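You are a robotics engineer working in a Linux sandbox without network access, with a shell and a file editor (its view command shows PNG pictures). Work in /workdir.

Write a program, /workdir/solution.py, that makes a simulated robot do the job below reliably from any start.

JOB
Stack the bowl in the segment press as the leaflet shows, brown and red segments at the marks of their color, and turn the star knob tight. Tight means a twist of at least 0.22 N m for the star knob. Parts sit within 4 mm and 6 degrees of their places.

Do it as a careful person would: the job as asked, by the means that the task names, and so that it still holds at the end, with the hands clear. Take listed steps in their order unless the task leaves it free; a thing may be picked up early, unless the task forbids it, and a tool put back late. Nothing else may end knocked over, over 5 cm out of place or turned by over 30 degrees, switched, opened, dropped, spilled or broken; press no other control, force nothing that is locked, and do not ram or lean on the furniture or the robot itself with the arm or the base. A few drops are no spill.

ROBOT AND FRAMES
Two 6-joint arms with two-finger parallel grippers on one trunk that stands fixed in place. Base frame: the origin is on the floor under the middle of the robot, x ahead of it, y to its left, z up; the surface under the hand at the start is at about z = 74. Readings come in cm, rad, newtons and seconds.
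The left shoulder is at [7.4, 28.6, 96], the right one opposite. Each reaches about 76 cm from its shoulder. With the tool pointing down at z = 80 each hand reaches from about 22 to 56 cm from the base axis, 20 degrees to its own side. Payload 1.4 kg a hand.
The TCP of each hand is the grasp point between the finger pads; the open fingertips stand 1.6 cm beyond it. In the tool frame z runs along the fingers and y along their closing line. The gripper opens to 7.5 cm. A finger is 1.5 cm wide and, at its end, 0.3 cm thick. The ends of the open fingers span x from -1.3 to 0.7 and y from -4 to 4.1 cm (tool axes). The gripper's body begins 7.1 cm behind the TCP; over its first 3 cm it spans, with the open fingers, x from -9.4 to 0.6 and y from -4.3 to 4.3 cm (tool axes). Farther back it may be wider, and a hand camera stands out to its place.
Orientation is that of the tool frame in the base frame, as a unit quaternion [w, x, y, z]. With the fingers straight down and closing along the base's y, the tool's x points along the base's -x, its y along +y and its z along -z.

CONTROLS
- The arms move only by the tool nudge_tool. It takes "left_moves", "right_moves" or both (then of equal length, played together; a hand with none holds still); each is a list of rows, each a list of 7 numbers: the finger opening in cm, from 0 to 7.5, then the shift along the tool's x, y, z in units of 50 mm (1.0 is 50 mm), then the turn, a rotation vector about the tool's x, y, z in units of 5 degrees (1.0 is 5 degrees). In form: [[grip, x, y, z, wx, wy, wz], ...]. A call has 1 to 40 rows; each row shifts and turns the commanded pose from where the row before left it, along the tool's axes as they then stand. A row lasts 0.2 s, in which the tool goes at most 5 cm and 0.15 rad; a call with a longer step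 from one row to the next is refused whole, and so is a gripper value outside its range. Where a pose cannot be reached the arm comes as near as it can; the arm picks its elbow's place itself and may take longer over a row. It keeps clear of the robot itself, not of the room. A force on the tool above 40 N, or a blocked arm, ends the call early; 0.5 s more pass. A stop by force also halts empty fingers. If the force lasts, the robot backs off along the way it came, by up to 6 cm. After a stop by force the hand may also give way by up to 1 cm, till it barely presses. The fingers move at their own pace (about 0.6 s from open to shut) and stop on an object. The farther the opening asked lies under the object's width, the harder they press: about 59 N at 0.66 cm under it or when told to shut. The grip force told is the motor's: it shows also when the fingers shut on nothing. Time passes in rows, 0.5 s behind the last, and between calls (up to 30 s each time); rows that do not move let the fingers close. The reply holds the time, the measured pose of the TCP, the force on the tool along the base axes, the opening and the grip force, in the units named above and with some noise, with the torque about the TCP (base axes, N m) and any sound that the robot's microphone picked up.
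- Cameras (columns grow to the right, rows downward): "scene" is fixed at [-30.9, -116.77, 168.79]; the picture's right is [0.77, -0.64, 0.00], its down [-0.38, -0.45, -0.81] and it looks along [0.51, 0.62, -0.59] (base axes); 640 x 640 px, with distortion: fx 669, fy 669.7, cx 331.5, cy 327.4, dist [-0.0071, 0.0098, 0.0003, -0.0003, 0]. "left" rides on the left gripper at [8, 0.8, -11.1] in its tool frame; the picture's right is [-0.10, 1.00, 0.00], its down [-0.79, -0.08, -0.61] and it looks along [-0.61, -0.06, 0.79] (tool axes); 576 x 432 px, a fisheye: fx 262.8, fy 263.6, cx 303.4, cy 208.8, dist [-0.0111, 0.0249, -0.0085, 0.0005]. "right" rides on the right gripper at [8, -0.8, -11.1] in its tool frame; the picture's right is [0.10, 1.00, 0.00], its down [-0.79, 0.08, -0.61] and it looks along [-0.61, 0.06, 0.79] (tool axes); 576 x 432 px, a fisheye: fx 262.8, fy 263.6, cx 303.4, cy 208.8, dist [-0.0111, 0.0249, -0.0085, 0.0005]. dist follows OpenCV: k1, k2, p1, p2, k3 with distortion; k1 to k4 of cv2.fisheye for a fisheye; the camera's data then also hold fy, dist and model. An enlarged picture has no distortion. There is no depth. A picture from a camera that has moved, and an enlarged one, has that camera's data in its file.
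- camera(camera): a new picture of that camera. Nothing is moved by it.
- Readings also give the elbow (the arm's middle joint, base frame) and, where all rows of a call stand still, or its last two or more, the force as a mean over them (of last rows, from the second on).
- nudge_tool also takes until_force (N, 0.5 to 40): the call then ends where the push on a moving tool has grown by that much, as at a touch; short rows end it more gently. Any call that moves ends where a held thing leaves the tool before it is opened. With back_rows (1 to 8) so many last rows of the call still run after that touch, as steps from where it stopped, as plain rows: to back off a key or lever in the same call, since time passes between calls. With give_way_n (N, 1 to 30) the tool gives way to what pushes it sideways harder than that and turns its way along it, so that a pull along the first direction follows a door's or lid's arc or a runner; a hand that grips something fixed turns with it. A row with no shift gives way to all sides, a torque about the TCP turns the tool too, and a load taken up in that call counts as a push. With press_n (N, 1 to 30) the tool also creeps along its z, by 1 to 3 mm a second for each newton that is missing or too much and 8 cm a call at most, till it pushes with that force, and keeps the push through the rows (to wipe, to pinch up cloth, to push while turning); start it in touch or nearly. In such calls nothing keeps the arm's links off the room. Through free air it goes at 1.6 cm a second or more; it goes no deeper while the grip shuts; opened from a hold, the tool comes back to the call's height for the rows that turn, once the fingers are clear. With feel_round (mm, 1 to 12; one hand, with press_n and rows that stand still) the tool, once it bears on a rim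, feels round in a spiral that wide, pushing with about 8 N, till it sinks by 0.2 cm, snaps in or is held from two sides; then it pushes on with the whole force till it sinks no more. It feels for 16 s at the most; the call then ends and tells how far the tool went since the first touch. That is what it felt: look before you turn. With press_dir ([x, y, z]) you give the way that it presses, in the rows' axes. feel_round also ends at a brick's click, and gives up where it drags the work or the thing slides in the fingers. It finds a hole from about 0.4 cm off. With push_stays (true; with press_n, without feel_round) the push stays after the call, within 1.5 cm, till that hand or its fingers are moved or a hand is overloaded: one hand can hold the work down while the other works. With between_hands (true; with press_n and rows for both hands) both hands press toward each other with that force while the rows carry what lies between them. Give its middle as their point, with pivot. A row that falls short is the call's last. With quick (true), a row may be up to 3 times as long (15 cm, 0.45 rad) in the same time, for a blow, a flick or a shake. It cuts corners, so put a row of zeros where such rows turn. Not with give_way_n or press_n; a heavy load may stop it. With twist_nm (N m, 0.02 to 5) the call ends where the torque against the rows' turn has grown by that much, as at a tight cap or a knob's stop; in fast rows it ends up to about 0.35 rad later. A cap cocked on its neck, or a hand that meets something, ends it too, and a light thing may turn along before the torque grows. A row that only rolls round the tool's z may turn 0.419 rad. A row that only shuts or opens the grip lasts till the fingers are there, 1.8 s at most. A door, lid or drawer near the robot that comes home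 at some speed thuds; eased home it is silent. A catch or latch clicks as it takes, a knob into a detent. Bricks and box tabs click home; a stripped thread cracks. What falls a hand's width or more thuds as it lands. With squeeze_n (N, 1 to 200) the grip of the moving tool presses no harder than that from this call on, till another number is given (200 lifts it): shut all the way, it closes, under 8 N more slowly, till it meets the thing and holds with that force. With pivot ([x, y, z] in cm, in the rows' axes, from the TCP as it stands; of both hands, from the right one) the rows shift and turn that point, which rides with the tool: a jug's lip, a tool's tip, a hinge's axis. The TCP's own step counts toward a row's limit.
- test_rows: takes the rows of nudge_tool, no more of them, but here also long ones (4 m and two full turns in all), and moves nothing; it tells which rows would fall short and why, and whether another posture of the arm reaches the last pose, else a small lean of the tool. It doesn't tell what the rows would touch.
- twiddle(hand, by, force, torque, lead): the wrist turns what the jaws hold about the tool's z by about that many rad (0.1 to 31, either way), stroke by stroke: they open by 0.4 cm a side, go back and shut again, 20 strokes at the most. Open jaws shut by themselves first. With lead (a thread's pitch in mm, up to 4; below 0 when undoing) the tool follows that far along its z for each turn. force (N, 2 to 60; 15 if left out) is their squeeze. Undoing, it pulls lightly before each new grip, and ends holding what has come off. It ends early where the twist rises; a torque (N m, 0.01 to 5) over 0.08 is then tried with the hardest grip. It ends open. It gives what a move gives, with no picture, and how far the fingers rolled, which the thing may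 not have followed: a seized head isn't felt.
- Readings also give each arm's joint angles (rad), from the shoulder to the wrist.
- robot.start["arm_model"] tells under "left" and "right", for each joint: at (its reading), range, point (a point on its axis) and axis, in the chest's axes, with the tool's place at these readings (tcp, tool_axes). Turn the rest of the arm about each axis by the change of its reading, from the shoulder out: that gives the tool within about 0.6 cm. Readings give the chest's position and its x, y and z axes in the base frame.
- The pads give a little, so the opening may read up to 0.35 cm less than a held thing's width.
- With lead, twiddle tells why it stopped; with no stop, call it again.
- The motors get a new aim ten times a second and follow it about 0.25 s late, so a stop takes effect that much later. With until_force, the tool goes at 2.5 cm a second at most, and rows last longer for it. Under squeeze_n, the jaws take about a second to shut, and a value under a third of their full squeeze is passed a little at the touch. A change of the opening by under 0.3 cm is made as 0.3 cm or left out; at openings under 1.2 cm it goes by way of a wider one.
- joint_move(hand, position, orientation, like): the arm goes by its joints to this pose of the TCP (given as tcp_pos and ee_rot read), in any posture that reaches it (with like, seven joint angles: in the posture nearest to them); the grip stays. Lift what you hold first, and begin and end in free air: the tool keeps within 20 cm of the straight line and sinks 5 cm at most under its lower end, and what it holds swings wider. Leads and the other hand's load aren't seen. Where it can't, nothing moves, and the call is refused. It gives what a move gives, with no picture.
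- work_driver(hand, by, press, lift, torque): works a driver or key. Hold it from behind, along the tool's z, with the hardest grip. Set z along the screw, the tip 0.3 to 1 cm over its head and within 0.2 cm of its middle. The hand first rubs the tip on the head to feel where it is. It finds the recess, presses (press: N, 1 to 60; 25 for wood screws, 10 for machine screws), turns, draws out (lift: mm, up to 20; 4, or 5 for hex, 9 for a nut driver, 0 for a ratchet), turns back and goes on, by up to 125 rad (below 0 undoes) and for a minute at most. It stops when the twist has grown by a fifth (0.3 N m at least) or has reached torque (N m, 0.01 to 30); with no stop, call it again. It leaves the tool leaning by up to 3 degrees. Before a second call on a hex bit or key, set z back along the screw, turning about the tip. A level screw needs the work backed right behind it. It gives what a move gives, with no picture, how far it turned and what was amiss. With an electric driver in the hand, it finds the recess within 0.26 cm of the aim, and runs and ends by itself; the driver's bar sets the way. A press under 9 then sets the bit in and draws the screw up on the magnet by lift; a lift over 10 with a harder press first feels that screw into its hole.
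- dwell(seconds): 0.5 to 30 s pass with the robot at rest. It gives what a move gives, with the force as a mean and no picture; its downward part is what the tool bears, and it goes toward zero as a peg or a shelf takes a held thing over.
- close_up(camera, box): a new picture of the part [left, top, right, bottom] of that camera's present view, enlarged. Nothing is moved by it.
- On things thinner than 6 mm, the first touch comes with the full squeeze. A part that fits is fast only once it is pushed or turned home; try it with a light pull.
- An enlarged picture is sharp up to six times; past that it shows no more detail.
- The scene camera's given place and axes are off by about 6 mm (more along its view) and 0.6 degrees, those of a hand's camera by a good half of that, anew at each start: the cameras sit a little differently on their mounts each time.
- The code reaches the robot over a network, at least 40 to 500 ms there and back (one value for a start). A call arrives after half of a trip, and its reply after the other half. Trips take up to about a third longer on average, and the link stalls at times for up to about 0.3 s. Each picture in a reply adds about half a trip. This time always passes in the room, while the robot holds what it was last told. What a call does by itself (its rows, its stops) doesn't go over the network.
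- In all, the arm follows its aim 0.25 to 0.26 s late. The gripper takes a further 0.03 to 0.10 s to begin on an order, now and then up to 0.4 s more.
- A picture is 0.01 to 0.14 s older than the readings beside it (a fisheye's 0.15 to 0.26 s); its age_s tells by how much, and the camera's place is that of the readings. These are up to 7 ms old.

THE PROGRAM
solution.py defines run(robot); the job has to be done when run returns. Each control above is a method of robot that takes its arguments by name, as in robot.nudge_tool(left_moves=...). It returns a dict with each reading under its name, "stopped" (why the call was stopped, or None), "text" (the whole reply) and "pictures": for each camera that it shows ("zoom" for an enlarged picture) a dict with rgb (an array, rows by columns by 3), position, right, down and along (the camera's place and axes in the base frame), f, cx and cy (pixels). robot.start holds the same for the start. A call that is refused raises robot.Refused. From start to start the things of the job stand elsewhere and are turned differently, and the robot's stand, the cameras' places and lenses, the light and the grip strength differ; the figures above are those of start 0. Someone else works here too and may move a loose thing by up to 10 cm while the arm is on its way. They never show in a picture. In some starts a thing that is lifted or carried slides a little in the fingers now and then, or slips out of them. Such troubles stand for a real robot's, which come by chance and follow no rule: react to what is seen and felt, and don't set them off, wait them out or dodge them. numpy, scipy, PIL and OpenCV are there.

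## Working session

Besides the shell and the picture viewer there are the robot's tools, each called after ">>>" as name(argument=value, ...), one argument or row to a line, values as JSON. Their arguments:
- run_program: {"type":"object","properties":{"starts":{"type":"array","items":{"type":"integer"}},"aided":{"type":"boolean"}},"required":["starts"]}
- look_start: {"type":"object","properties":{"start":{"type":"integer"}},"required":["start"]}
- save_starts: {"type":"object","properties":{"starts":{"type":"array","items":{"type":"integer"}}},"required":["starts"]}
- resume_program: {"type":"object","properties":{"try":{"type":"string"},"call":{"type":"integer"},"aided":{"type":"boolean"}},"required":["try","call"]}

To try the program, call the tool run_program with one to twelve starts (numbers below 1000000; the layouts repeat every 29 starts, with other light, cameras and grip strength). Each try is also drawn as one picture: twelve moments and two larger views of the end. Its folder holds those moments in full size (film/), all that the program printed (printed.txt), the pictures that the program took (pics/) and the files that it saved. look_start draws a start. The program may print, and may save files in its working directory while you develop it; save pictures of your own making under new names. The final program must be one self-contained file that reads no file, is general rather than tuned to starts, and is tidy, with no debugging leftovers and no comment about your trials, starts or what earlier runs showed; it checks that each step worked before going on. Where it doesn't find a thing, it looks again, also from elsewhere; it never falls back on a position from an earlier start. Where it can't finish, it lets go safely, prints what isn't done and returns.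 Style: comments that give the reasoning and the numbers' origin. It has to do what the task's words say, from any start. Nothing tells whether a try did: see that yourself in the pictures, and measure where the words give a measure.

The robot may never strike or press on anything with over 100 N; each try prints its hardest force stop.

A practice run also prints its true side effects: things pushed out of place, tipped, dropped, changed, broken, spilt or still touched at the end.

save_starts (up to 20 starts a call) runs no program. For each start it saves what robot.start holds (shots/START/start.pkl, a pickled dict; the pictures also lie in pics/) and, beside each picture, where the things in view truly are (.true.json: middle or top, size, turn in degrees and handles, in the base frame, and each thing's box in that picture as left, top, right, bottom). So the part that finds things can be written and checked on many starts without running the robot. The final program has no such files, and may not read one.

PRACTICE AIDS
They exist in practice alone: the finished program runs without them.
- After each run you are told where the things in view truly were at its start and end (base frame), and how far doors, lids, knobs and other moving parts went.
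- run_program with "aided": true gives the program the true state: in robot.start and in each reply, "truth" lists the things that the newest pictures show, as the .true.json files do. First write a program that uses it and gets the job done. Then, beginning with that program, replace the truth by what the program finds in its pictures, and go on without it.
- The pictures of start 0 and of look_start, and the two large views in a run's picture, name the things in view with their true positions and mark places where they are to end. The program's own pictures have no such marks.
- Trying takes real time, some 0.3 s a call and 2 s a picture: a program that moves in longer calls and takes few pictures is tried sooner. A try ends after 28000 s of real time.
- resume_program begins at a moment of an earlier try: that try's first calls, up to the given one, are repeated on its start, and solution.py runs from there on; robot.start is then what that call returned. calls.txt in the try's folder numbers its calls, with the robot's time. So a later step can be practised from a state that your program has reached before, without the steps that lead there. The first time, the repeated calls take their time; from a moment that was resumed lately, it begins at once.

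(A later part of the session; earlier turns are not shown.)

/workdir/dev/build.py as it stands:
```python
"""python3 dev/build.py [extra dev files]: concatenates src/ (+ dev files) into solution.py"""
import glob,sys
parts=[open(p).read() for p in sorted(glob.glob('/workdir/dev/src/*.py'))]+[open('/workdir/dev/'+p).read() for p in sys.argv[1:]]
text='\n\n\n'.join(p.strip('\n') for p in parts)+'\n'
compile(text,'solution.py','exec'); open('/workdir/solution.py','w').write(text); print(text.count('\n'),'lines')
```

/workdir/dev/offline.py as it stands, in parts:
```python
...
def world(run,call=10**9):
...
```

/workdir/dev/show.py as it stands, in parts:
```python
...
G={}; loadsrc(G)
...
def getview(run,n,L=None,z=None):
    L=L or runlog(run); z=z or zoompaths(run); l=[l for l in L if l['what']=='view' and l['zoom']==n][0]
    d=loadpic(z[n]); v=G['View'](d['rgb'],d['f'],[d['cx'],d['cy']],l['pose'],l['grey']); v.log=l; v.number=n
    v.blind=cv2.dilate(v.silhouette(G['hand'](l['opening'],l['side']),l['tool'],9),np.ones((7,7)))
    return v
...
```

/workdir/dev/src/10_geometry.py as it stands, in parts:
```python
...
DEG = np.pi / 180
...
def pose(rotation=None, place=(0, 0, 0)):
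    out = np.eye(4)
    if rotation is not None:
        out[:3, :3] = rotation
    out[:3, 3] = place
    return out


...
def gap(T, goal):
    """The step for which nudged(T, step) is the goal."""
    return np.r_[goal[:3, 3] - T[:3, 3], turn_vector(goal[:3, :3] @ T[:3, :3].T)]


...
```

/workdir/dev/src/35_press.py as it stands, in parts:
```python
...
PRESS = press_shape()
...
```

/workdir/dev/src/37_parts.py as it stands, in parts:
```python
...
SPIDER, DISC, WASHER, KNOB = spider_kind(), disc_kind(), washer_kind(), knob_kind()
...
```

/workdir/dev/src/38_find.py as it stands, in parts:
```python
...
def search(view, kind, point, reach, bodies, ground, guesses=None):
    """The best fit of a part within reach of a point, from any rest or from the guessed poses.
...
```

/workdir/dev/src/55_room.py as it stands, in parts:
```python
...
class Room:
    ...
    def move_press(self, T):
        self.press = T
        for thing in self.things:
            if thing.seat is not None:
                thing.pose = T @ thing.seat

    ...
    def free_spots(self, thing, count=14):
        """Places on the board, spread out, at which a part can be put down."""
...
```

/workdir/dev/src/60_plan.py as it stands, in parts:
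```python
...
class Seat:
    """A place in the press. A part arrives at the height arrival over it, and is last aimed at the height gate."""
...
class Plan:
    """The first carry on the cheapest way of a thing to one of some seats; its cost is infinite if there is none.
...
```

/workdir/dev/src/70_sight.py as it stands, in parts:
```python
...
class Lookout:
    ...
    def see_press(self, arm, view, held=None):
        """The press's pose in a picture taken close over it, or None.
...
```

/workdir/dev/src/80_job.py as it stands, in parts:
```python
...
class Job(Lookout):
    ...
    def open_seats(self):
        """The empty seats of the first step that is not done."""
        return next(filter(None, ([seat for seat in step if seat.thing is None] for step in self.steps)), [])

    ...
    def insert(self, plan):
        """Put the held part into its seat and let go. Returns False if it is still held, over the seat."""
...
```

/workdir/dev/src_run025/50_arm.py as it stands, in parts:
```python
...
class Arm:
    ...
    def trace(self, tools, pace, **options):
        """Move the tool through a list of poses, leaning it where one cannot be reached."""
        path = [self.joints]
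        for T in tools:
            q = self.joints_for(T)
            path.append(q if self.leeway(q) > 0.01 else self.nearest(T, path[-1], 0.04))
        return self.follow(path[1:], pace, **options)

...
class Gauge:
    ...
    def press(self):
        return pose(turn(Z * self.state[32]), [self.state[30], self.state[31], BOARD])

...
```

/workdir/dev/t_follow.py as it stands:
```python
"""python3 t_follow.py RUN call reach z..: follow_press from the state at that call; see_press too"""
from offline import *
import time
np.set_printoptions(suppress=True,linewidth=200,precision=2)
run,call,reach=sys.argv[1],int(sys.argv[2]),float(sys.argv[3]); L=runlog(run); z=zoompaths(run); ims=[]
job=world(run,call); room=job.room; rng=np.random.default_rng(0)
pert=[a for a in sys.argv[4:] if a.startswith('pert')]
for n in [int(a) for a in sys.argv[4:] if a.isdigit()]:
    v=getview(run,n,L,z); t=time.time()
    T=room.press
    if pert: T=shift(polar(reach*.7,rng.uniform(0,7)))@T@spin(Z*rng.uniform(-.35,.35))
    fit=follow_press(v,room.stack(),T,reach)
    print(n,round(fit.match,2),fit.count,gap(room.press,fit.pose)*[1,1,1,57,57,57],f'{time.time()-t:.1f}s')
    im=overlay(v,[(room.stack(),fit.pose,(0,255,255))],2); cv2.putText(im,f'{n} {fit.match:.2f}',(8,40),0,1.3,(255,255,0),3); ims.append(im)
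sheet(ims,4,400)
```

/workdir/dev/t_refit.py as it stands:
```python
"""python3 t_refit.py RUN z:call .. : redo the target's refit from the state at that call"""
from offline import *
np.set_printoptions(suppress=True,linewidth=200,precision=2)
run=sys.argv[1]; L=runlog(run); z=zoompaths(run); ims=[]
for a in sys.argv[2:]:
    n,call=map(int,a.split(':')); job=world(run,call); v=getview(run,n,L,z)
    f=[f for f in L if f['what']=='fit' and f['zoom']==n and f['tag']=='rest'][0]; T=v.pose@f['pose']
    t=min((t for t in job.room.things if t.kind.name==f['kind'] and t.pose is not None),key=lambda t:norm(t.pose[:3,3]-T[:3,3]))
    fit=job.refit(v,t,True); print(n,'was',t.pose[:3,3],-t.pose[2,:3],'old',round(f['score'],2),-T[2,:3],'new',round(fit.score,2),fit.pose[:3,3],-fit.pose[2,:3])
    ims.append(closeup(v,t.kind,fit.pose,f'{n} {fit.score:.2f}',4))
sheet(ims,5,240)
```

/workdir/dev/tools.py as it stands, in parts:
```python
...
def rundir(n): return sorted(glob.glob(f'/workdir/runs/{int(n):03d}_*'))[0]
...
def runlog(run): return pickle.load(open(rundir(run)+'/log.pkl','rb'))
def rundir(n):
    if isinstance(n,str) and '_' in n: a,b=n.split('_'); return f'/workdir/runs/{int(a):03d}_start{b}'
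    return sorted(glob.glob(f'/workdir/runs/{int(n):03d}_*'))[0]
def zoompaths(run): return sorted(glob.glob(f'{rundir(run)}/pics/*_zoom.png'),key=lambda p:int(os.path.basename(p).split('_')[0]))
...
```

```bash
cd /workdir/dev; python3 t_follow.py 25_79 1078 14 pert 428 429 430 431 432 433 434 435
cat > t_seepress.py <<'E'
"""python3 t_seepress.py RUN..: see_press anew on every view where it was tried; counts by stage"""
from offline import *
import re,time
np.set_printoptions(suppress=True,linewidth=200,precision=1)
for run in sys.argv[1:]:
    L=runlog(run); z=zoompaths(run); call=None; todo=[]
    for line in open(rundir(run)+'/trace.txt'):
        m=re.search(r'PLAN \[call (\d+)\] (\w+ ?\w*)',line)
        if m: call,name=int(m.group(1)),m.group(2)
        m=re.search(r'z(\d+) +PRESS NOT SEEN',line)
        if m: todo.append((int(m.group(1)),call,name))
    cs=[(f['count'],round(f['match'],2),f['zoom']) for f in L if f['what']=='fit' and f['tag']=='press']
    print(run,'low counts',sorted(cs)[:12],sum(c[0]<=170 for c in cs),len(cs))
    for n,call,name in todo[:14]:
        job=world(run,call); room=job.room; v=getview(run,n,L,z); room.move_press(v.log['press'])
        job.gauge.update=lambda *a:None; room.move_press=lambda T:None
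        hf=[f for f in L if f['what']=='fit' and f['zoom']==n and f['tag'] in('held','left')]; held=None
        if hf:
            held=[t for t in room.things if t.kind.name==hf[0]['kind'] and t.seat is None][0]; held.pose=v.pose@hf[0]['pose']
        T=job.see_press(None,v,held); print('  ',n,name,None if T is None else gap(room.press,T)*G['MM'])
E
python3 t_seepress.py 25_82 25_66 25_79 25_61 25_83
```

```text
428 0.62 686 [-0.14  0.08  0.18  1.02 -0.07 -0.09] 7.6s
429 0.61 676 [ 0.18  0.09  0.18  0.83 -0.86 -0.05] 7.4s
430 0.58 592 [-0.12 -0.18  0.15 -0.22  0.19  0.09] 7.1s
431 0.0 0 [-18.   -22.36   0.     0.     0.   -14.72] 3.7s
432 0.0 0 [-21.32 -19.64   0.     0.     0.    -6.52] 3.9s
433 0.37 573 [-0.41  3.29  0.29  0.08 -0.36  0.93] 7.5s
434 0.0 0 [ -4.19 -16.32   0.     0.     0.   -42.49] 4.2s
435 0.62 638 [ 0.44  0.   -0.1   0.34  0.01 -0.17] 7.3s
25_82 low counts [(100, 0.79, 372), (102, 0.62, 379), (103, 0.64, 374), (116, 0.73, 371), (146, 0.75, 356), (154, 0.78, 360), (154, 0.79, 359), (155, 0.79, 355), (156, 0.76, 357), (161, 0.74, 358), (161, 0.74, 361), (163, 0.76, 354)] 12 312
   364 base disc [ 1.8 -0.   0.5  0.2 -0.  -0.4]
   373 base disc [ 1.1  0.7  0.7  0.3  0.1 -0.2]
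   375 base disc [ 1.2  0.2  0.8  0.2  0.  -0.3]
   376 base disc [ 1.4  0.2  0.7  0.2  0.1 -0.3]
   377 base disc [ 1.8 -0.1  0.5  0.1  0.1 -0.3]
   378 base disc [ 1.6 -0.2  0.4  0.1  0.1 -0.3]
   380 base disc [ 1.9 -0.6  0.8 -0.1  0.  -0.4]
   381 base disc [ 1.3  0.1  1.1  0.   0.  -0.3]
   382 base disc [ 2.1  0.1  0.8  0.2 -0.  -0.4]
25_66 low counts [(100, 0.71, 444), (107, 0.69, 442), (109, 0.69, 445), (111, 0.67, 446), (111, 0.7, 447), (111, 0.71, 441), (123, 0.69, 449), (138, 0.63, 440), (155, 0.69, 448), (159, 0.73, 428), (163, 0.66, 439), (164, 0.76, 430)] 12 424
   443 base disc [ 1.5  0.2  0.3 -0.1  0.  -0.3]
25_79 low counts [(117, 0.77, 324), (120, 0.75, 323), (152, 0.77, 332), (185, 0.78, 325), (192, 0.79, 326), (194, 0.72, 327), (202, 0.7, 328), (207, 0.69, 331), (212, 0.73, 329), (212, 0.77, 330), (351, 0.69, 390), (353, 0.65, 391)] 3 366
25_61 low counts [(214, 0.84, 305), (237, 0.77, 304), (283, 0.86, 312), (292, 0.85, 307), (310, 0.87, 306), (311, 0.81, 311), (312, 0.86, 308), (333, 0.88, 310), (333, 0.89, 309), (350, 0.83, 89), (351, 0.77, 267), (351, 0.82, 210)] 0 284
25_83 low counts [(204, 0.76, 372), (241, 0.85, 382), (244, 0.66, 371), (276, 0.84, 374), (277, 0.84, 373), (291, 0.83, 376), (291, 0.83, 379), (292, 0.83, 378), (292, 0.84, 377), (296, 0.82, 375), (297, 0.81, 380), (297, 0.81, 381)] 0 354
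```

```bash
cd /workdir/dev; python3 t_refit.py 25_79 370:943 371:943 372:946 ; sed -n '/call 926/,/call 1078/p' ../runs/025_start79/trace.txt | cut -c1-150 | head -40; cat src/37_parts.py
```

```text
370 was [38.88 -2.29 76.52] [-0.  0. -1.] old 0.64 [ 0. -0. -1.] new 0.79 [39.18 -2.18 76.88] [ 0.68 -0.1  -0.73]
371 was [38.88 -2.29 76.52] [-0.  0. -1.] old 0.58 [ 0.63  0.37 -0.69] new 0.69 [39.36 -2.47 77.25] [ 0.67 -0.06 -0.74]
372 was [39.46 -2.65 77.17] [ 0.64 -0.35 -0.69] old 0.56 [ 0.64 -0.35 -0.68] new 0.79 [39.35 -2.34 77.45] [ 0.63 -0.04 -0.78]
1322.8 z366 PLAN [call 926] star knob [38.8 -3.3 77.9] t90 lean 15 pinch 1 left -> [39.4 -3.5] t57 effort 2 lean 18 cost 30 cpu 111 wall 1837
1322.8 z366    narrow right [38.9 -3.6 82.8] [ 21.1 -50.7 104.4]
1354.7 z367    refit TARGET star knob [38.8 -3.3 77.9] 0.68 [ 3.3 -2.6 -2.5 -0.3 -0.1 -1.5]
1363.9 z368    held 0.62 336 [ 1.  -0.2 -1.5 -0.3 -3.4 -0.7] open 4.65
1376.0 z370    refit TARGET star knob [39.5 -3.2 77.2] 0.64 [ -5.8   9.   -6.6 -36.2  30.2  10.3]
1376.0 z370 PLAN [call 943] star knob [38.9 -2.3 76.5] t0 lean 0 pinch 0 right -> seat 0 effort 0 lean 0 cost 10 cpu 113 wall 1874
1389.7 z371    refit TARGET star knob [38.9 -2.3 76.5] 0.58 [  5.8  -3.7   6.5  -3.4 -46.7  -1.6]
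1389.7 z371 PICK FAILED 6.07
1389.7 z371 PLAN [call 946] star knob [39.5 -2.7 77.2] t47 lean 42 pinch 1 right -> seat 0 effort 0 lean 5 cost 17 cpu 114 wall 1882
1394.5 z372    refit TARGET star knob [39.5 -2.7 77.2] 0.56 [ 4.6 -0.9  1.6  0.2 -0.6 -5.2]
1404.7 z373    held 0.41 338 [ 0.7 -0.6 -2.8 -1.1  6.   2.2] open 4.79
1415.5 z375    held 0.42 334 [ 1.5  0.1 -1.5 -2.9  1.6  0.8] open 4.79
1419.6 z376    held 0.36 332 [-0. -0. -0. -0.  0.  0.] open 4.79
1419.6 z376 gate [ 1.5  0.7 -9.8 -0.1 -0.9  0.2]
1421.2 z377    held 0.38 332 [-0. -0.  0.  0.  0.  0.] open 4.75
1421.2 z377 gate [ 2.7  1.5 -5.5 -0.2 -0.8  0.1]
1422.9 z378    held 0.37 332 [-0. -0.  0. -0. -0. -0.] open 4.79
1422.9 z378 gate [ 0.4 -0.  -2.7 -0.5 -0.1  0.1]
1424.6 z378   step [ 0.4 -0.1 -2.8 -0.7 -0.   0.2] [6.7 2.9 1.2]
1426.8 z378   step [-1.9 -1.9 -1.3 -1.1  0.4 -0.1] [-2.5  0.8  3.6]
1428.6 z378   step [-3.3 -0.1 -1.3 -0.8  0.7 -0.1] [0.7 1.1 4. ]
1428.6 z379    held 0.32 331 [-0.  0. -0. -0.  0. -0.] open 4.75
1428.6 z379   stall [-2.5 -0.7 -1.1 -0.8  0.8 -0.3] [-3.2 -1.   0. ]
1428.6 z380    held 0.31 332 [-0.  0.  0. -0. -0. -0.] open 4.75
1428.6 z380 down [-3.  -0.5 -1.  -0.9  0.8 -0.3]
1442.2 z381    held 0.24 332 [-0.  0. -0. -0. -0. -0.] open 4.79
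1442.2 z381 thread [  3.7   0.1  -3.1  -0.1  -0.3 -29.8]
1444.6 z381 pull [-0.3 -0.5  7.6  0.1  0.1 -0.4]
1452.0 z382    held 0.52 339 [ -0.2   1.4  -0.8  -7.  -10.2   0.5] open 4.79
1456.2 z383    held 0.5 332 [-0.  0. -0.  0.  0. -0.] open 4.75
1456.2 z383 gate [  3.1   0.4 -10.    0.1  -0.6  -0.2]
1457.7 z384    held 0.48 332 [-0. -0.  0.  0. -0. -0.] open 4.75
1457.7 z384 gate [ 2.   0.  -6.3  0.  -0.3 -0.4]
1459.3 z385 gate [ 1.   0.9 -4.7  0.   0.3  0.4]
1460.7 z386    held 0.46 332 [ 0. -0.  0.  0.  0. -0.] open 4.75
1460.7 z386 gate [ 0.5  0.5 -0.2  0.4 -0.3  0.5]
1462.1 z387    held 0.48 332 [ 0.  0. -0.  0. -0. -0.] open 4.75
1462.1 z387 gate [ 0.2  0.2  0.6  0.6 -0.4 -0.1]
1463.7 z387   step [-3.5 -0.2 -1.1  0.3  0.9  0.2] [1.1 0.1 4.5]
1463.7 z388    held 0.44 331 [ 0. -0. -0. -0. -0. -0.] open 4.75
# ---------------------------------------------------------------------------------------------
# The loose parts. Each has its origin at half height, with z up as it sits in the press.
# ---------------------------------------------------------------------------------------------
# The fingers close along a line through a point, on that width; their tips pass the point by depth.
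Pinch = collections.namedtuple("Pinch", "point closing width depth cost")


class Kind:
    """A sort of part.

    folds: how often it repeats in a turn about z (0 if it is round). flips: whether upside down is the same.
    rests: the ways it can lie, as the direction that then points down; it may be put down in the first stands.
    slack: by how many degrees it may be let go tilted and still fall into the intended rest.
    """

    def __init__(self, name, colour, shape, folds, flips, rests, pinches, slack=0, stands=1):
        self.name, self.colour, self.shape, self.folds, self.flips = name, colour, shape, folds, flips
        self.rests, self.slack, self.stands = unit(rests), slack, stands
        self.pinches = [Pinch(tuple(point), tuple(closing), *rest) for point, closing, *rest in pinches]
        self.solids, self.radius = shape.solids, shape.radius
        self.half = float(shape.corners[:, 2].max())
        steps = folds or 24
        self.symmetries = np.array([spin(Z * 2 * np.pi * k / steps) @ spin(X * np.pi * flip)
                                    for flip in range(1 + flips) for k in range(steps)])

    def drop(self, T):
        """How far its lowest point lies under its origin."""
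        return -float((self.shape.corners @ T[2, :3]).min())

    def lying(self, down, yaw):
        """The pose in which it lies on z = 0 with that direction down."""
        R = turn(Z * yaw) @ (turn(X * np.pi) if down[2] > 0.999 else turn_onto(down, -Z))
        return pose(R, Z * self.drop(R))

    def nearest_rest(self, T):
        """The rest that a pose is nearest to, as a direction of this very pose, and the angle to it."""
        down = -T[2, :3]
        rests = np.vstack([self.rests @ S[:3, :3].T for S in self.symmetries])
        best = rests[(rests @ down).argmax()]
        return best, float(np.arccos(min(best @ down, 1.0)))

    def like(self, T, model):
        """The description of pose T, among those that symmetry allows, which is nearest to a model pose."""
        T = max((T @ S for S in self.symmetries), key=lambda pose_: np.trace(model[:3, :3].T @ pose_[:3, :3]))
        return T if self.folds else T @ spin(Z * yaw_of(inverse(T) @ model))


def cylinder(radius, low, high, sides=24):
    return prism_edges(regular(radius, sides), low, high), [prism_corners(regular(radius, sides), low, high)]


def segment_kind(wood):
    """A twelfth of a ring, with its long face toward +x."""
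    polygon = [(-1.2, -1.195), (1.2, -1.84), (1.2, 1.84), (-1.2, 1.195)]
    shape = Shape(prism_edges(polygon, -1.1, 1.1), [prism_corners(polygon, -1.1, 1.1)], 0.15)
    # The fingertips end at half height, over the press's fence. The slanted faces give a poor hold.
    pinches = [(0 * X, X, 2.4, 0.05, 0), (0 * X, Z, 2.2, 0.25, 0), (0 * X, X, 2.4, -0.4, 6), (0 * X, Z, 2.2, -0.4, 6),
               (0.1 * X, Y, 3.4, 0.25, 13)]
    return Kind(wood + " segment", wood, shape, 1, True, [-Z, polar(1, 105 * DEG), X, -X], pinches, 20, 2)


def ring_kind(wood, outer, inner):
    """A twelve-sided ring, 1.9 high; outer and inner are the distances of its flats from the axis."""
    out, hole = (regular(r / np.cos(15 * DEG), 12, 15 * DEG) for r in (outer, inner))
    shape = Shape(prism_edges(out, -0.95, 0.95) + prism_edges(hole[::-1], -0.95, 0.95),
                  [prism_corners([out[k - 1], out[k], hole[k], hole[k - 1]], -0.95, 0.95) for k in range(12)])
    wall, width = X * (outer + inner) / 2, outer - inner
    pinches = [(wall, X, width, depth, cost) for depth, cost in ((0.45, 0), (0.1, 2), (-0.2, 5))]
    # A finger may be wider than a flat of the hole. Set in its middle, it bears evenly on the two next to it.
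    pinches += [(wall + [-0.1, along, 0], X, width + 0.2, depth, cost)
                for along, depth, cost in ((0.2, 0.45, 1), (0.55, 0.45, 1), (0.75, 0.2, 2))]
    return Kind(wood + " ring", wood, shape, 12, True, [-Z], pinches)


def spider_kind():
    """A hub with three fins, whose chamfered steps lie 1 mm inside the three rings."""
    low, profile, steps = -3.55, [(1.0, -3.55)], []
    for radius, top in ((5.1, -0.83), (4.0, 1.1), (3.0, 3.05)):
        corners = [(radius, low), (radius, top - 0.54), (radius - 0.32, top)]
        profile, steps, low = profile + corners, steps + [[(0, low), *corners, (0, top)]], top
    hub, solids = cylinder(1.13, -3.55, 3.55, 16)
    edges = [e for e in hub if e[1][2] > 0] + painted(regular(0.55, 12), 3.55)
    fin = [e for e in prism_edges(profile + [(1.0, low)], -0.31, 0.31) if max(e[0][0], e[1][0]) > 1.1]
    for angle in np.arange(3) * 120 * DEG:
        T = spin(Z * angle) @ spin(X * 90 * DEG)
        edges += placed(T, fin)
        solids += [carry(T, prism_corners(step, -0.31, 0.31)) for step in steps]
    pinches = [((r, 0, z), Y, 0.62, 0.6, cost) for r, z, cost in ((2.4, 1.2, 0), (2.9, -0.2, 0), (3.8, -1.6, 2))]
    lying = polar(np.cos(15 * DEG), 60 * DEG, np.sin(15 * DEG))
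    return Kind("spider", "orange", Shape(edges, solids), 3, False, [-Z, lying], pinches, 15, 2)


def disc_kind():
    (plate, plate_solid), (foot, foot_solid) = cylinder(4.17, -1.5, 0, 36), cylinder(2.38, 0.01, 1.5)
    shape = Shape(plate + foot + painted(regular(0.55, 12), 1.5), plate_solid + foot_solid)
    pinches = [(0.75 * Z, X, 4.76, depth, cost) for depth, cost in ((0.3, 0), (0.0, 2))]
    return Kind("base disc", "walnut", shape, 0, False, [-Z], pinches)


def washer_kind():
    edges, solids = cylinder(1.71, -0.75, 0.75)
    edges += painted(regular(0.57, 12), 0.75) + painted(regular(0.57, 12), -0.75, -Z)
    return Kind("washer", "steel", Shape(edges, solids, 0.1), 0, True, [-Z, X], [(0 * X, X, 3.42, 0.2, 0)], 35)


def knob_kind():
    """A hub under a core with six lobes. Black on black, only its outline and its top's rim can be seen."""
    hub, solids = cylinder(0.95, -1.45, -0.15, 16)
    edges = [e for e in hub if e[1][2] < -1.4 or e[4]] + painted(regular(1.5), 1.38)
    solids.append(prism_corners(regular(1.45, 12), -0.15, 1.45))
    lobe, (lobe_solid,) = cylinder(0.69, -0.15, 1.3, 16)
    for angle in POCKETS[::2]:
        T = spin(Z * angle) @ shift(X * 1.69)
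        edges += placed(T, [e[:4] + (True,) for e in lobe if e[0][0] + e[1][0] > -0.5])
        solids.append(carry(T, lobe_solid))
    # It lies on its hub, on two lobes, on two lobes and the hub's rim, on its top, or on one lobe and the rim.
    rests = [-Z, polar(1, 30 * DEG), polar(0.734, 30 * DEG, -0.679), Z, polar(0.673, 0, -0.74)]
    pinches = [(0.55 * Z, Y, 4.3, 0.7, 0), (0.55 * Z, X, 4.76, 0.7, 2)]
    return Kind("star knob", "black", Shape(edges, solids, 0.1), 6, False, rests, pinches, 10, 3)


MAPLE, WALNUT, PADAUK = (segment_kind(wood) for wood in ("maple", "walnut", "padauk"))
RINGS = [ring_kind("walnut", 7.6, 5.2), ring_kind("maple", 6.5, 4.1), ring_kind("padauk", 5.4, 3.1)]
SPIDER, DISC, WASHER, KNOB = spider_kind(), disc_kind(), washer_kind(), knob_kind()
# How many there are, the largest first: a piece of a ring could otherwise pass for a segment.
STOCK = {**dict.fromkeys([*RINGS, SPIDER, DISC], 1), MAPLE: 6, WALNUT: 3, PADAUK: 3, KNOB: 1, WASHER: 1}
```

```bash
cd /workdir/dev; ls ../runs | tr '\n' ' '; time python3 t_plans.py 25_75 25_79 25_66 25_82 25_61 only=spider,disc,washer,knob
```

```text
003_start0 004_start3 005_start0 006_start0 007_start0 008_start0 009_start3 009_start7 010_start14 010_start15 010_start17 010_start23 010_start25 010_start28 010_start3 010_start8 011_start0 011_start1 012_start0 012_start1 012_start11 012_start2 012_start5 012_start9 013_start0 013_start1 013_start2 013_start4 013_start5 013_start9 014_start5 015_start5 016_start5 017_start0 017_start11 017_start15 017_start17 017_start25 017_start3 017_start4 017_start5 017_start7 017_start9 018_start17 019_start17 019_start3 020_start35 020_start37 020_start39 020_start41 020_start42 020_start43 020_start45 020_start47 020_start48 020_start49 020_start50 020_start51 021_start30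 021_start31 021_start42 021_start51 021_start52 021_start53 021_start55 021_start56 021_start57 022_start32 022_start34 022_start35 022_start37 022_start39 022_start46 022_start47 022_start50 022_start53 022_start54 022_start55 022_start58 023_start37 024_start61 024_start63 024_start64 024_start66 024_start68 024_start72 024_start75 024_start76 024_start79 024_start82 024_start83 024_start84 025_start61 025_start63 025_start64 025_start66 025_start68 025_start72 025_start75 025_start76 025_start79 025_start82 025_start83 025_start84 25_75 ss:e1 c25 l20 p0 | ww:e1 c28 l30 p0 2s
25_79 ss:e0 c19 l25 p1 | bd:e0 c18 l20 p0 | sk:e2 c58 l35 p1 9s
25_66 ss:e0 c40 l45 p1 | bd:e0 c25 l30 p0 1s
25_82 ss:e1 c35 l40 p1 | bd:e0 c33 l40 p0 1s
25_61 ss:e0 c21 l25 p1 | sk:e2 c33 l16 p1 11s
real	0m24.833s
user	0m24.863s
sys	0m0.160s
```

```bash
cd /workdir/dev; cat t_case.py; cat > /tmp/t1.py <<'E'
import sys; sys.path.insert(0,'/workdir/dev')
from offline import *
np.set_printoptions(suppress=True,linewidth=200,precision=1)
def lean(T): return round(float(np.degrees(np.arccos(min(1,-T[2,2])))))
for run,call,name in(('25_66',895,'spider'),('25_82',938,'base disc'),('25_66',1117,'base disc'),('25_75',760,'spider')):
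    job=world(run,call); room=job.room; t=[t for t in room.things if t.kind.name==name][0]
    print(run,name,t.pose[:3,3],'press',room.press[:3,3],[s[:2].round(0).tolist() for s in room.free_spots(t,13)])
    for e in(0,1):
        p=Plan(room,t,job.open_seats(),e); print(' ',e,p.cost)
        if p.cost<99:
            for s in p.stations: print('    ',s,p.places[s[1]][:3,3],lean(p.places[s[1]]@p.grips[s[2:]]))
E
python3 /tmp/t1.py
```

```text
"""python3 t_case.py RUN:CALL[:x,y] ..: the whole way planned for the hardest wanted thing (or the one near x,y)"""
from offline import *
import time
np.set_printoptions(suppress=True,linewidth=200,precision=1)
def lean(T): return round(float(np.degrees(np.arccos(min(1,-T[2,2])))))
def way(p):
    out=[]
    for st in p.stations:
        T=p.places[st[1]]; out.append(f"{'LR'[st[0]]}{'seat' if p.seat_at(st[1]) else T[:2,3].round().astype(int)}t{tilt_of(T)}p{st[2]}l{lean(T@p.grips[st[2:]])}")
    return ' '.join(out)
if __name__=='__main__':
  for a in sys.argv[1:]:
    run,call,*xy=a.split(':'); job=world(run,int(call)); room=job.room
    seats=job.open_seats(); wanted=[t for t in room.things if t.seat is None and not t.lost and any(s.kind is t.kind for s in seats)]
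    if xy: wanted=[min(wanted,key=lambda t:norm(t.pose[:2,3]-np.array(xy[0].split(','),float)))]
    for t in wanted:
        t.spurned=[]; t.failures=0
        t0=time.time(); p=job.best_plan([t],seats)
        print(a,t.kind.name,t.pose[:3,3],'down',-t.pose[2,:3],f'out {room.ground.outside(t.pose[:3,3]):.1f}','NOPLAN' if p is None else f'e{p.effort} c{p.cost:.0f} {way(p)}',f'{time.time()-t0:.0f}s',flush=True)
25_66 spider [ 74.1 -20.3  79.1] press [ 47.8 -20.3  75.5] [[47.0, 13.0], [47.0, 7.0], [46.0, 1.0], [52.0, 2.0], [53.0, 13.0], [56.0, 7.0], [58.0, 1.0], [59.0, 14.0], [62.0, 8.0], [64.0, 2.0], [67.0, 13.0], [68.0, -13.0], [68.0, 6.0]]
  0 40.50096130371094
     (1, 0, 1, 1, 9, 1) [ 74.1 -20.3  79.1] 45
     (1, 1, 1, 1, 9, 0) [ 47.8 -20.3  82.3] 45
  1 40.50096130371094
     (1, 0, 1, 1, 9, 1) [ 74.1 -20.3  79.1] 45
     (1, 1, 1, 1, 9, 0) [ 47.8 -20.3  82.3] 45
25_82 base disc [ 67.1 -14.8  77.2] press [ 43.1 -19.9  75.5] [[41.0, 6.0], [41.0, 12.0], [40.0, 0.0], [46.0, 17.0], [46.0, 2.0], [47.0, 11.0], [39.0, 18.0], [52.0, 15.0], [52.0, 6.0], [41.0, -40.0], [52.0, -1.0], [47.0, -39.0], [42.0, -46.0]]
  0 34.04572296142578
     (1, 0, 0, 0, 64, 7) [ 67.1 -14.8  77.2] 40
     (1, 1, 0, 0, 64, 0) [ 43.1 -19.9  87.6] 40
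  1 34.04572296142578
     (1, 0, 0, 0, 64, 7) [ 67.1 -14.8  77.2] 40
     (1, 1, 0, 0, 64, 0) [ 43.1 -19.9  87.6] 40
25_66 base disc [ 64.9 -42.6  77.3] press [ 47.2 -21.7  75.5] [[44.0, 13.0], [44.0, 7.0], [44.0, -2.0], [49.0, 2.0], [50.0, 14.0], [52.0, 8.0], [53.0, -2.0], [44.0, -41.0], [43.0, 19.0], [56.0, 13.0], [56.0, 4.0], [50.0, -43.0], [59.0, -4.0]]
  0 27.10240936279297
     (1, 0, 0, 0, 65, 6) [ 64.9 -42.6  77.3] 35
     (1, 1, 0, 0, 65, 0) [ 47.2 -21.7  87.6] 35
  1 27.10240936279297
     (1, 0, 0, 0, 65, 6) [ 64.9 -42.6  77.3] 35
     (1, 1, 0, 0, 65, 0) [ 47.2 -21.7  87.6] 35
25_75 spider [53.1 13.5 79. ] press [ 39.2 -20.1  75.5] [[39.0, 4.0], [41.0, 10.0], [45.0, 14.0], [45.0, 5.0], [38.0, 16.0], [50.0, 10.0], [50.0, 1.0], [36.0, -2.0], [43.0, -1.0], [54.0, 14.0], [54.0, 5.0], [59.0, 9.0], [59.0, 0.0]]
  0 34.21607971191406
     (0, 0, 2, 1, 8, 1) [53.1 13.5 79. ] 40
     (0, 1, 2, 1, 8, 0) [ 39.2 -20.1  82.3] 40
  1 25.00855827331543
     (0, 0, 0, 0, 68, 0) [53.1 13.5 79. ] 20
     (0, 259, 0, 0, 69, 2) [43.5 -0.9 79. ] 15
     (1, 259, 1, 0, 70, 1) [43.5 -0.9 79. ] 10
     (1, 1, 1, 0, 70, 2) [ 39.2 -20.1  82.3] 10
```

```bash
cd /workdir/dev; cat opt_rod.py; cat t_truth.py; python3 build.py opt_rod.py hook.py
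```

```text
import os
CAP=900
def leaflet(): return [[Seat(SPIDER, 3.3, angle=60 * DEG)],[Seat(DISC, 10.55)], [Seat(WASHER, 13.55)], [Seat(KNOB, 15.6)]]
def _tighten(self,seat):
    arm=min(self.arms,key=lambda a:norm((a.tool-self.room.press)[:3,3])); K=[None]; thing=seat.thing
    def st(tag): say(tag,'tool',(inverse(self.room.press)@arm.tool)[:3,3]*10,'roll',self.roll(arm),'lag',(arm.aim-arm.read)*1000,'open',arm.opening,arm.squeeze,arm.force,arm.torque*100)
    def look(tag):
        v=arm.look_round(); press=self.see_press(arm,v,thing); press=self.room.press if press is None else press
        fits=[fit_edges(v,KNOB.shape,press@spin(Z*a*DEG)@shift(Z*z),[.05,.05,.4,.02,.02,.3],10) for a in range(0,60,15) for z in (16.1,16.5,17.)]
        f=max(fits,key=lambda f:f.match); notefit('rest',v,KNOB.name,f); K[0]=inverse(press)@f.pose
        say(tag,'knob',K[0][:3,3]*10,'yaw',yaw_of(K[0])/DEG%60,f.match,'press yaw',yaw_of(press)/DEG,press[:2,3])
    def regrip(roll,sq):
        arm.set_grip(6.2); self.wind(arm,KNOB_GRIP,H,roll,1); look('back'); self.wind(arm,KNOB_GRIP,H,roll,.3); arm.set_grip(0.,squeeze_n=sq); st('shut')
    H=16.65
    for i in range(14):
        regrip(-ROLL,8)
        stop=self.wind(arm,KNOB_GRIP,H-.1,ROLL,.7,free=False,twist_nm=.15); st('turned')
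        if stop or arm.torque[2]>.25: break
    for tw in (.2,.3,.45):
      for i in range(3):
        regrip(-.8,40)
        stop=self.wind(arm,KNOB_GRIP,H-.1,-.35,.09,free=False,twist_nm=tw); st(f'slow {tw}')
        if stop: break
    regrip(-.8,50); roll=-.8
    for i in range(40):
        roll+=.03
        arm.trace([pose(turn(Z*(np.arctan2(*(self.room.press[:3,3]-arm.foot)[1::-1])-roll)),self.room.press[:3,3]+Z*H)@KNOB_GRIP],.3,free=False); st('fine')
        if abs(arm.torque[2])>1.0: break
    arm.set_grip(6.2); st('open'); look('end'); arm.glide(shift(Z*4)@arm.tool); look('end')
    raise Stuck('experiment over')
Job.tighten=_tighten
"""python3 t_truth.py RUNPREFIX..: things near the press whose last truth is not a seated one"""
from offline import *
for pre in sys.argv[1:]:
  for d in sorted(glob.glob(f'/workdir/runs/{pre}_start*')):
    L=pickle.load(open(d+'/log.pkl','rb')); last={}; press=None; hist=[]
    for l in L:
        if l['what']=='view' and l.get('truth'):
            p=[x for x in l['truth'] if 'press' in x['name']]
            if p: press=p[0]
            if press is None: continue
            c=np.array(press.get('centre',press.get('top')))[:2]
            for x in l['truth']:
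                if 'centre' in x and 'segment' in x['name'] and 'press' not in x['name']:
                    r=norm(np.array(x['centre'][:2])-c)
                    if r<8.5 and x['centre'][2]<79.75 and (x['centre'][2]>79.25 or min(x['tilt'],180-x['tilt'])>3): hist.append((l['zoom'],x['name'][0],round(r,1),x['centre'][2],x['tilt']))
    runs=[]
    for h in hist:
        if runs and h[0]-runs[-1][-1][0]<12 and h[1]==runs[-1][-1][1]: runs[-1].append(h)
        else: runs.append([h])
    print(d[-11:],[(r[0][0],r[-1]) for r in runs if len(r)>8])
2748 lines
```

```bash
cd /workdir/dev; cat > opt_rod.py <<'E'
CAP=1500
def leaflet(): return [[Seat(SPIDER, 3.3, angle=60 * DEG)],[Seat(DISC, 10.55)], [Seat(WASHER, 13.55)], [Seat(KNOB, 15.6)]]
E
python3 build.py opt_rod.py hook.py
```

```text
2719 lines
```

>>> run_program(
  starts=[75,66,82,79,61,64],
  aided=true,
)

```text
start 75: the program ran to its end; ended at 696 s after 316 calls; force stops 0; side effects: none; picture: runs/026_start75/film.png
truly, at the start (base frame, cm): segment press middle [38.7, -20.0, 83.3], turned -90.0 degrees; maple segment middle [25.4, -6.3, 75.2], turned 93.0 degrees; walnut segment middle [31.5, 8.6, 76.6], turned -88.0 degrees; maple segment middle [31.5, 1.8, 76.6], turned -92.0 degrees; padauk segment middle [31.5, 15.4, 76.6], turned -85.0 degrees; maple segment middle [39.4, -6.0, 76.6], turned 103.0 degrees; walnut segment middle [38.9, 9.3, 76.6], turned -156.0 degrees; maple segment middle [37.7, 1.8, 76.6], turned -86.0 degrees; padauk segment middle [39.2, 25.6, 75.2], turned -13.0 degrees; maple segment middle [43.9, -5.0, 76.6], turned -94.0 degrees; walnut segment middle [43.9, 8.6, 76.6], turned -87.0 degrees; maple segment middle [43.9, 1.8, 76.6], turned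 -91.0 degrees; padauk segment middle [41.4, 18.2, 76.6], turned 131.0 degrees; centering spider middle [53.3, 13.8, 79.0], turned 14.0 degrees; large walnut ring middle [37.3, -40.0, 76.4], turned -90.0 degrees; middle maple ring middle [45.0, -55.5, 76.4], turned -90.0 degrees
truly, at the end (base frame, cm): segment press middle [38.7, -20.0, 83.3], turned -90.0 degrees; maple segment middle [25.4, -6.3, 75.2], turned 93.0 degrees; walnut segment middle [31.5, 8.6, 76.6], turned -88.0 degrees; maple segment middle [31.5, 1.8, 76.6], turned -92.0 degrees; padauk segment middle [31.5, 15.4, 76.6], turned -85.0 degrees; maple segment middle [39.4, -6.0, 76.6], turned 103.0 degrees; walnut segment middle [38.9, 9.3, 76.6], turned -156.0 degrees; maple segment middle [37.7, 1.8, 76.6], turned -86.0 degrees; padauk segment middle [39.2, 25.6, 75.2], turned -13.0 degrees; maple segment middle [43.9, -5.0, 76.6], turned -94.0 degrees; walnut segment middle [43.9, 8.6, 76.6], turned -87.0 degrees; maple segment middle [43.9, 1.8, 76.6], turned -91.0 degrees; padauk segment middle [41.4, 18.2, 76.6], turned 131.0 degrees; centering spider middle [39.7, -19.4, 82.1], turned 30.0 degrees; large walnut ring middle [37.3, -40.0, 76.4], turned -90.0 degrees; middle maple ring middle [45.0, -55.5, 76.4], turned -90.0 degrees

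start 66: the program ran to its end; ended at 758 s after 349 calls; force stops 0; side effects: none; picture: runs/026_start66/film.png
truly, at the start (base frame, cm): segment press middle [46.9, -19.9, 83.3], turned -90.0 degrees; maple segment middle [42.1, -6.9, 76.6], turned -93.0 degrees; walnut segment middle [39.9, 8.7, 76.6], turned -88.0 degrees; maple segment middle [39.9, 1.9, 76.6], turned -92.0 degrees; padauk segment middle [38.9, 26.1, 75.2], turned 7.0 degrees; maple segment middle [46.0, -4.9, 76.6], turned -89.0 degrees; walnut segment middle [45.0, 10.6, 76.6], turned 176.0 degrees; maple segment middle [46.1, 1.9, 76.6], turned -86.0 degrees; padauk segment middle [46.9, 16.8, 76.6], turned -61.0 degrees; maple segment middle [52.2, -5.0, 76.6], turned -94.0 degrees; walnut segment middle [52.3, 8.6, 76.6], turned -87.0 degrees; maple segment middle [52.3, 1.8, 76.6], turned -91.0 degrees; padauk segment middle [52.8, 18.0, 76.6], turned 105.0 degrees; centering spider middle [71.6, -20.1, 79.0], turned 179.0 degrees; large walnut ring middle [45.4, -39.9, 76.4], turned -90.0 degrees; middle maple ring middle [53.8, -61.7, 76.4], turned -101.0 degrees
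truly, at the end (base frame, cm): segment press middle [46.9, -19.9, 83.3], turned -90.0 degrees; maple segment middle [42.1, -6.9, 76.6], turned -93.0 degrees; walnut segment middle [39.9, 8.7, 76.6], turned -88.0 degrees; maple segment middle [39.9, 1.9, 76.6], turned -92.0 degrees; padauk segment middle [38.9, 26.1, 75.2], turned 7.0 degrees; maple segment middle [46.0, -4.9, 76.6], turned -89.0 degrees; walnut segment middle [45.0, 10.6, 76.6], turned 176.0 degrees; maple segment middle [46.1, 1.9, 76.6], turned -86.0 degrees; padauk segment middle [46.9, 16.8, 76.6], turned -61.0 degrees; maple segment middle [52.2, -5.0, 76.6], turned -94.0 degrees; walnut segment middle [52.3, 8.6, 76.6], turned -87.0 degrees; maple segment middle [52.3, 1.8, 76.6], turned -91.0 degrees; padauk segment middle [52.8, 18.0, 76.6], turned 105.0 degrees; centering spider middle [45.9, -19.3, 82.1], turned 150.0 degrees; large walnut ring middle [45.4, -39.9, 76.4], turned -90.0 degrees; middle maple ring middle [53.8, -61.7, 76.4], turned -101.0 degrees

start 82: the program ran to its end; ended at 718 s after 298 calls; force stops 0; side effects: none; picture: runs/026_start82/film.png
truly, at the start (base frame, cm): segment press middle [43.7, -20.0, 83.3], turned -90.0 degrees; maple segment middle [36.5, -5.0, 76.6], turned -95.0 degrees; walnut segment middle [31.1, 10.8, 75.2], turned -106.0 degrees; maple segment middle [36.5, 1.8, 76.6], turned -92.0 degrees; padauk segment middle [31.5, 14.9, 75.2], turned -95.0 degrees; maple segment middle [43.0, -3.2, 76.6], turned 161.0 degrees; walnut segment middle [42.7, 8.6, 76.6], turned -93.0 degrees; maple segment middle [42.7, 1.8, 76.6], turned -86.0 degrees; padauk segment middle [40.2, 21.3, 76.6], turned -136.0 degrees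; maple segment middle [48.9, -5.0, 76.6], turned -94.0 degrees; walnut segment middle [47.4, 12.4, 76.6], turned 67.0 degrees; maple segment middle [48.9, 1.8, 76.6], turned -91.0 degrees; padauk segment middle [48.5, 21.4, 76.6], turned 69.0 degrees; centering spider middle [66.3, 5.7, 79.0], turned 171.0 degrees; large walnut ring middle [42.3, -40.0, 76.4], turned -90.0 degrees; middle maple ring middle [49.5, -63.7, 76.3], turned 119.0 degrees
truly, at the end (base frame, cm): segment press middle [43.7, -20.0, 83.3], turned -90.0 degrees; maple segment middle [36.5, -5.0, 76.6], turned -95.0 degrees; walnut segment middle [31.1, 10.8, 75.2], turned -106.0 degrees; maple segment middle [36.5, 1.8, 76.6], turned -92.0 degrees; padauk segment middle [31.5, 14.9, 75.2], turned -95.0 degrees; maple segment middle [43.0, -3.2, 76.6], turned 161.0 degrees; walnut segment middle [42.7, 8.6, 76.6], turned -93.0 degrees; maple segment middle [42.7, 1.8, 76.6], turned -86.0 degrees; padauk segment middle [40.2, 21.3, 76.6], turned -136.0 degrees; maple segment middle [48.9, -5.0, 76.6], turned -94.0 degrees; walnut segment middle [47.4, 12.4, 76.6], turned 67.0 degrees; maple segment middle [48.9, 1.8, 76.6], turned -91.0 degrees; padauk segment middle [48.5, 21.4, 76.6], turned 69.0 degrees; centering spider middle [42.8, -19.4, 82.1], turned 150.0 degrees; large walnut ring middle [42.3, -40.0, 76.4], turned -90.0 degrees; middle maple ring middle [49.5, -63.8, 76.3], turned 119.0 degrees

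start 79: the program ran to its end; ended at 757 s after 321 calls; force stops 0; side effects: none; picture: runs/026_start79/film.png
truly, at the start (base frame, cm): segment press middle [36.0, -20.0, 83.3], turned -90.0 degrees; maple segment middle [31.5, -5.0, 76.6], turned -95.0 degrees; walnut segment middle [31.5, 8.6, 76.6], turned -88.0 degrees; maple segment middle [32.9, 3.0, 76.6], turned -137.0 degrees; padauk segment middle [25.8, 17.3, 75.2], turned 43.0 degrees; maple segment middle [37.5, -6.9, 76.6], turned -41.0 degrees; walnut segment middle [39.0, 10.3, 76.6], turned -147.0 degrees; maple segment middle [39.1, 3.6, 76.6], turned -87.0 degrees; padauk segment middle [35.1, 20.0, 76.6], turned -110.0 degrees; maple segment middle [43.9, -5.0, 76.6], turned -94.0 degrees; walnut segment middle [43.9, 8.6, 76.6], turned -87.0 degrees; maple segment middle [43.9, 1.8, 76.6], turned -91.0 degrees; padauk segment middle [45.4, 20.2, 76.6], turned 133.0 degrees; centering spider middle [59.1, -11.1, 79.0], turned -161.0 degrees; large walnut ring middle [37.3, -40.0, 76.4], turned -90.0 degrees; middle maple ring middle [44.5, -62.1, 76.4], turned 3.0 degrees
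truly, at the end (base frame, cm): segment press middle [36.0, -20.0, 83.3], turned -91.0 degrees; maple segment middle [31.5, -5.0, 76.6], turned -95.0 degrees; walnut segment middle [31.5, 8.6, 76.6], turned -88.0 degrees; maple segment middle [32.9, 3.0, 76.6], turned -137.0 degrees; padauk segment middle [25.8, 17.3, 75.2], turned 43.0 degrees; maple segment middle [37.5, -6.9, 76.6], turned -41.0 degrees; walnut segment middle [39.0, 10.3, 76.6], turned -147.0 degrees; maple segment middle [39.1, 3.6, 76.6], turned -87.0 degrees; padauk segment middle [35.1, 20.0, 76.6], turned -110.0 degrees; maple segment middle [43.9, -5.0, 76.6], turned -94.0 degrees; walnut segment middle [43.9, 8.6, 76.6], turned -87.0 degrees; maple segment middle [43.9, 1.8, 76.6], turned -91.0 degrees; padauk segment middle [45.4, 20.2, 76.6], turned 133.0 degrees; centering spider middle [35.0, -19.4, 82.1], turned 149.0 degrees; large walnut ring middle [37.3, -40.0, 76.4], turned -90.0 degrees; middle maple ring middle [44.5, -62.1, 76.4], turned 3.0 degrees

start 61: the program ran to its end; ended at 768 s after 302 calls; force stops 0; side effects: none; picture: runs/026_start61/film.png
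truly, at the start (base frame, cm): segment press middle [28.7, -20.0, 83.3], turned -90.0 degrees; maple segment middle [20.7, -3.1, 76.6], turned -65.0 degrees; walnut segment middle [20.0, 13.4, 76.6], turned 50.0 degrees; maple segment middle [20.1, 2.6, 76.6], turned -121.0 degrees; padauk segment middle [23.1, 27.9, 75.1], turned 2.0 degrees; maple segment middle [27.7, -5.0, 76.6], turned -89.0 degrees; walnut segment middle [27.7, 8.6, 76.6], turned -93.0 degrees; maple segment middle [27.7, 1.8, 76.6], turned -86.0 degrees; padauk segment middle [27.7, 15.4, 76.6], turned -90.0 degrees; maple segment middle [34.4, -2.5, 76.6], turned 161.0 degrees; walnut segment middle [33.9, 8.6, 76.6], turned -87.0 degrees; maple segment middle [34.9, 3.5, 76.6], turned 0.0 degrees; padauk segment middle [32.4, 21.5, 76.6], turned -154.0 degrees; centering spider middle [51.6, 4.7, 79.0], turned 138.0 degrees; large walnut ring middle [27.3, -40.0, 76.4], turned -90.0 degrees; middle maple ring middle [35.1, -60.9, 76.4], turned -165.0 degrees
truly, at the end (base frame, cm): segment press middle [28.7, -20.0, 83.3], turned -90.0 degrees; maple segment middle [20.7, -3.1, 76.6], turned -65.0 degrees; walnut segment middle [20.0, 13.4, 76.6], turned 50.0 degrees; maple segment middle [20.1, 2.6, 76.6], turned -121.0 degrees; padauk segment middle [23.1, 27.9, 75.1], turned 2.0 degrees; maple segment middle [27.7, -5.0, 76.6], turned -89.0 degrees; walnut segment middle [27.7, 8.6, 76.6], turned -93.0 degrees; maple segment middle [27.7, 1.8, 76.6], turned -86.0 degrees; padauk segment middle [27.7, 15.4, 76.6], turned -90.0 degrees; maple segment middle [34.4, -2.5, 76.6], turned 161.0 degrees; walnut segment middle [33.9, 8.6, 76.6], turned -87.0 degrees; maple segment middle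 [34.9, 3.5, 76.6], turned 0.0 degrees; padauk segment middle [32.4, 21.5, 76.6], turned -154.0 degrees; centering spider middle [27.7, -19.4, 82.1], turned 150.0 degrees; large walnut ring middle [27.3, -40.0, 76.4], turned -90.0 degrees; middle maple ring middle [35.1, -60.9, 76.4], turned -165.0 degrees

start 64: the program ran to its end; ended at 646 s after 305 calls; force stops 0; side effects: none; picture: runs/026_start64/film.png
truly, at the start (base frame, cm): segment press middle [38.7, -20.0, 83.3], turned -90.0 degrees; maple segment middle [25.4, -4.9, 75.2], turned 127.0 degrees; walnut segment middle [31.5, 8.6, 76.6], turned -88.0 degrees; maple segment middle [30.8, 2.7, 76.6], turned 58.0 degrees; padauk segment middle [28.6, 15.1, 76.6], turned 130.0 degrees; maple segment middle [36.4, -6.0, 76.6], turned 168.0 degrees; walnut segment middle [36.2, 9.9, 76.6], turned -141.0 degrees; maple segment middle [37.7, 1.8, 76.6], turned -86.0 degrees; padauk segment middle [37.9, 21.8, 76.6], turned -88.0 degrees; maple segment middle [45.5, -3.7, 76.6], turned 144.0 degrees; walnut segment middle [43.9, 8.6, 76.6], turned -87.0 degrees; maple segment middle [43.9, 1.8, 76.6], turned -91.0 degrees; padauk segment middle [43.9, 15.4, 76.6], turned -95.0 degrees; centering spider middle [52.7, 11.9, 79.0], turned -25.0 degrees; large walnut ring middle [37.3, -40.0, 76.4], turned -90.0 degrees; middle maple ring middle [49.8, -64.1, 76.2], turned -115.0 degrees
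truly, at the end (base frame, cm): segment press middle [38.7, -20.0, 83.3], turned -90.0 degrees; maple segment middle [25.4, -4.9, 75.2], turned 127.0 degrees; walnut segment middle [31.5, 8.6, 76.6], turned -88.0 degrees; maple segment middle [30.8, 2.7, 76.6], turned 58.0 degrees; padauk segment middle [28.6, 15.1, 76.6], turned 130.0 degrees; maple segment middle [36.4, -6.0, 76.6], turned 168.0 degrees; walnut segment middle [36.2, 9.9, 76.6], turned -141.0 degrees; maple segment middle [37.7, 1.8, 76.6], turned -86.0 degrees; padauk segment middle [37.9, 21.8, 76.6], turned -88.0 degrees; maple segment middle [45.5, -3.7, 76.6], turned 144.0 degrees; walnut segment middle [43.9, 8.6, 76.6], turned -87.0 degrees; maple segment middle [43.9, 1.8, 76.6], turned -91.0 degrees; padauk segment middle [43.9, 15.4, 76.6], turned -95.0 degrees; centering spider middle [38.7, -21.2, 82.1], turned -90.0 degrees; large walnut ring middle [37.3, -40.0, 76.4], turned -90.0 degrees; middle maple ring middle [49.8, -64.2, 76.2], turned -115.0 degrees
```

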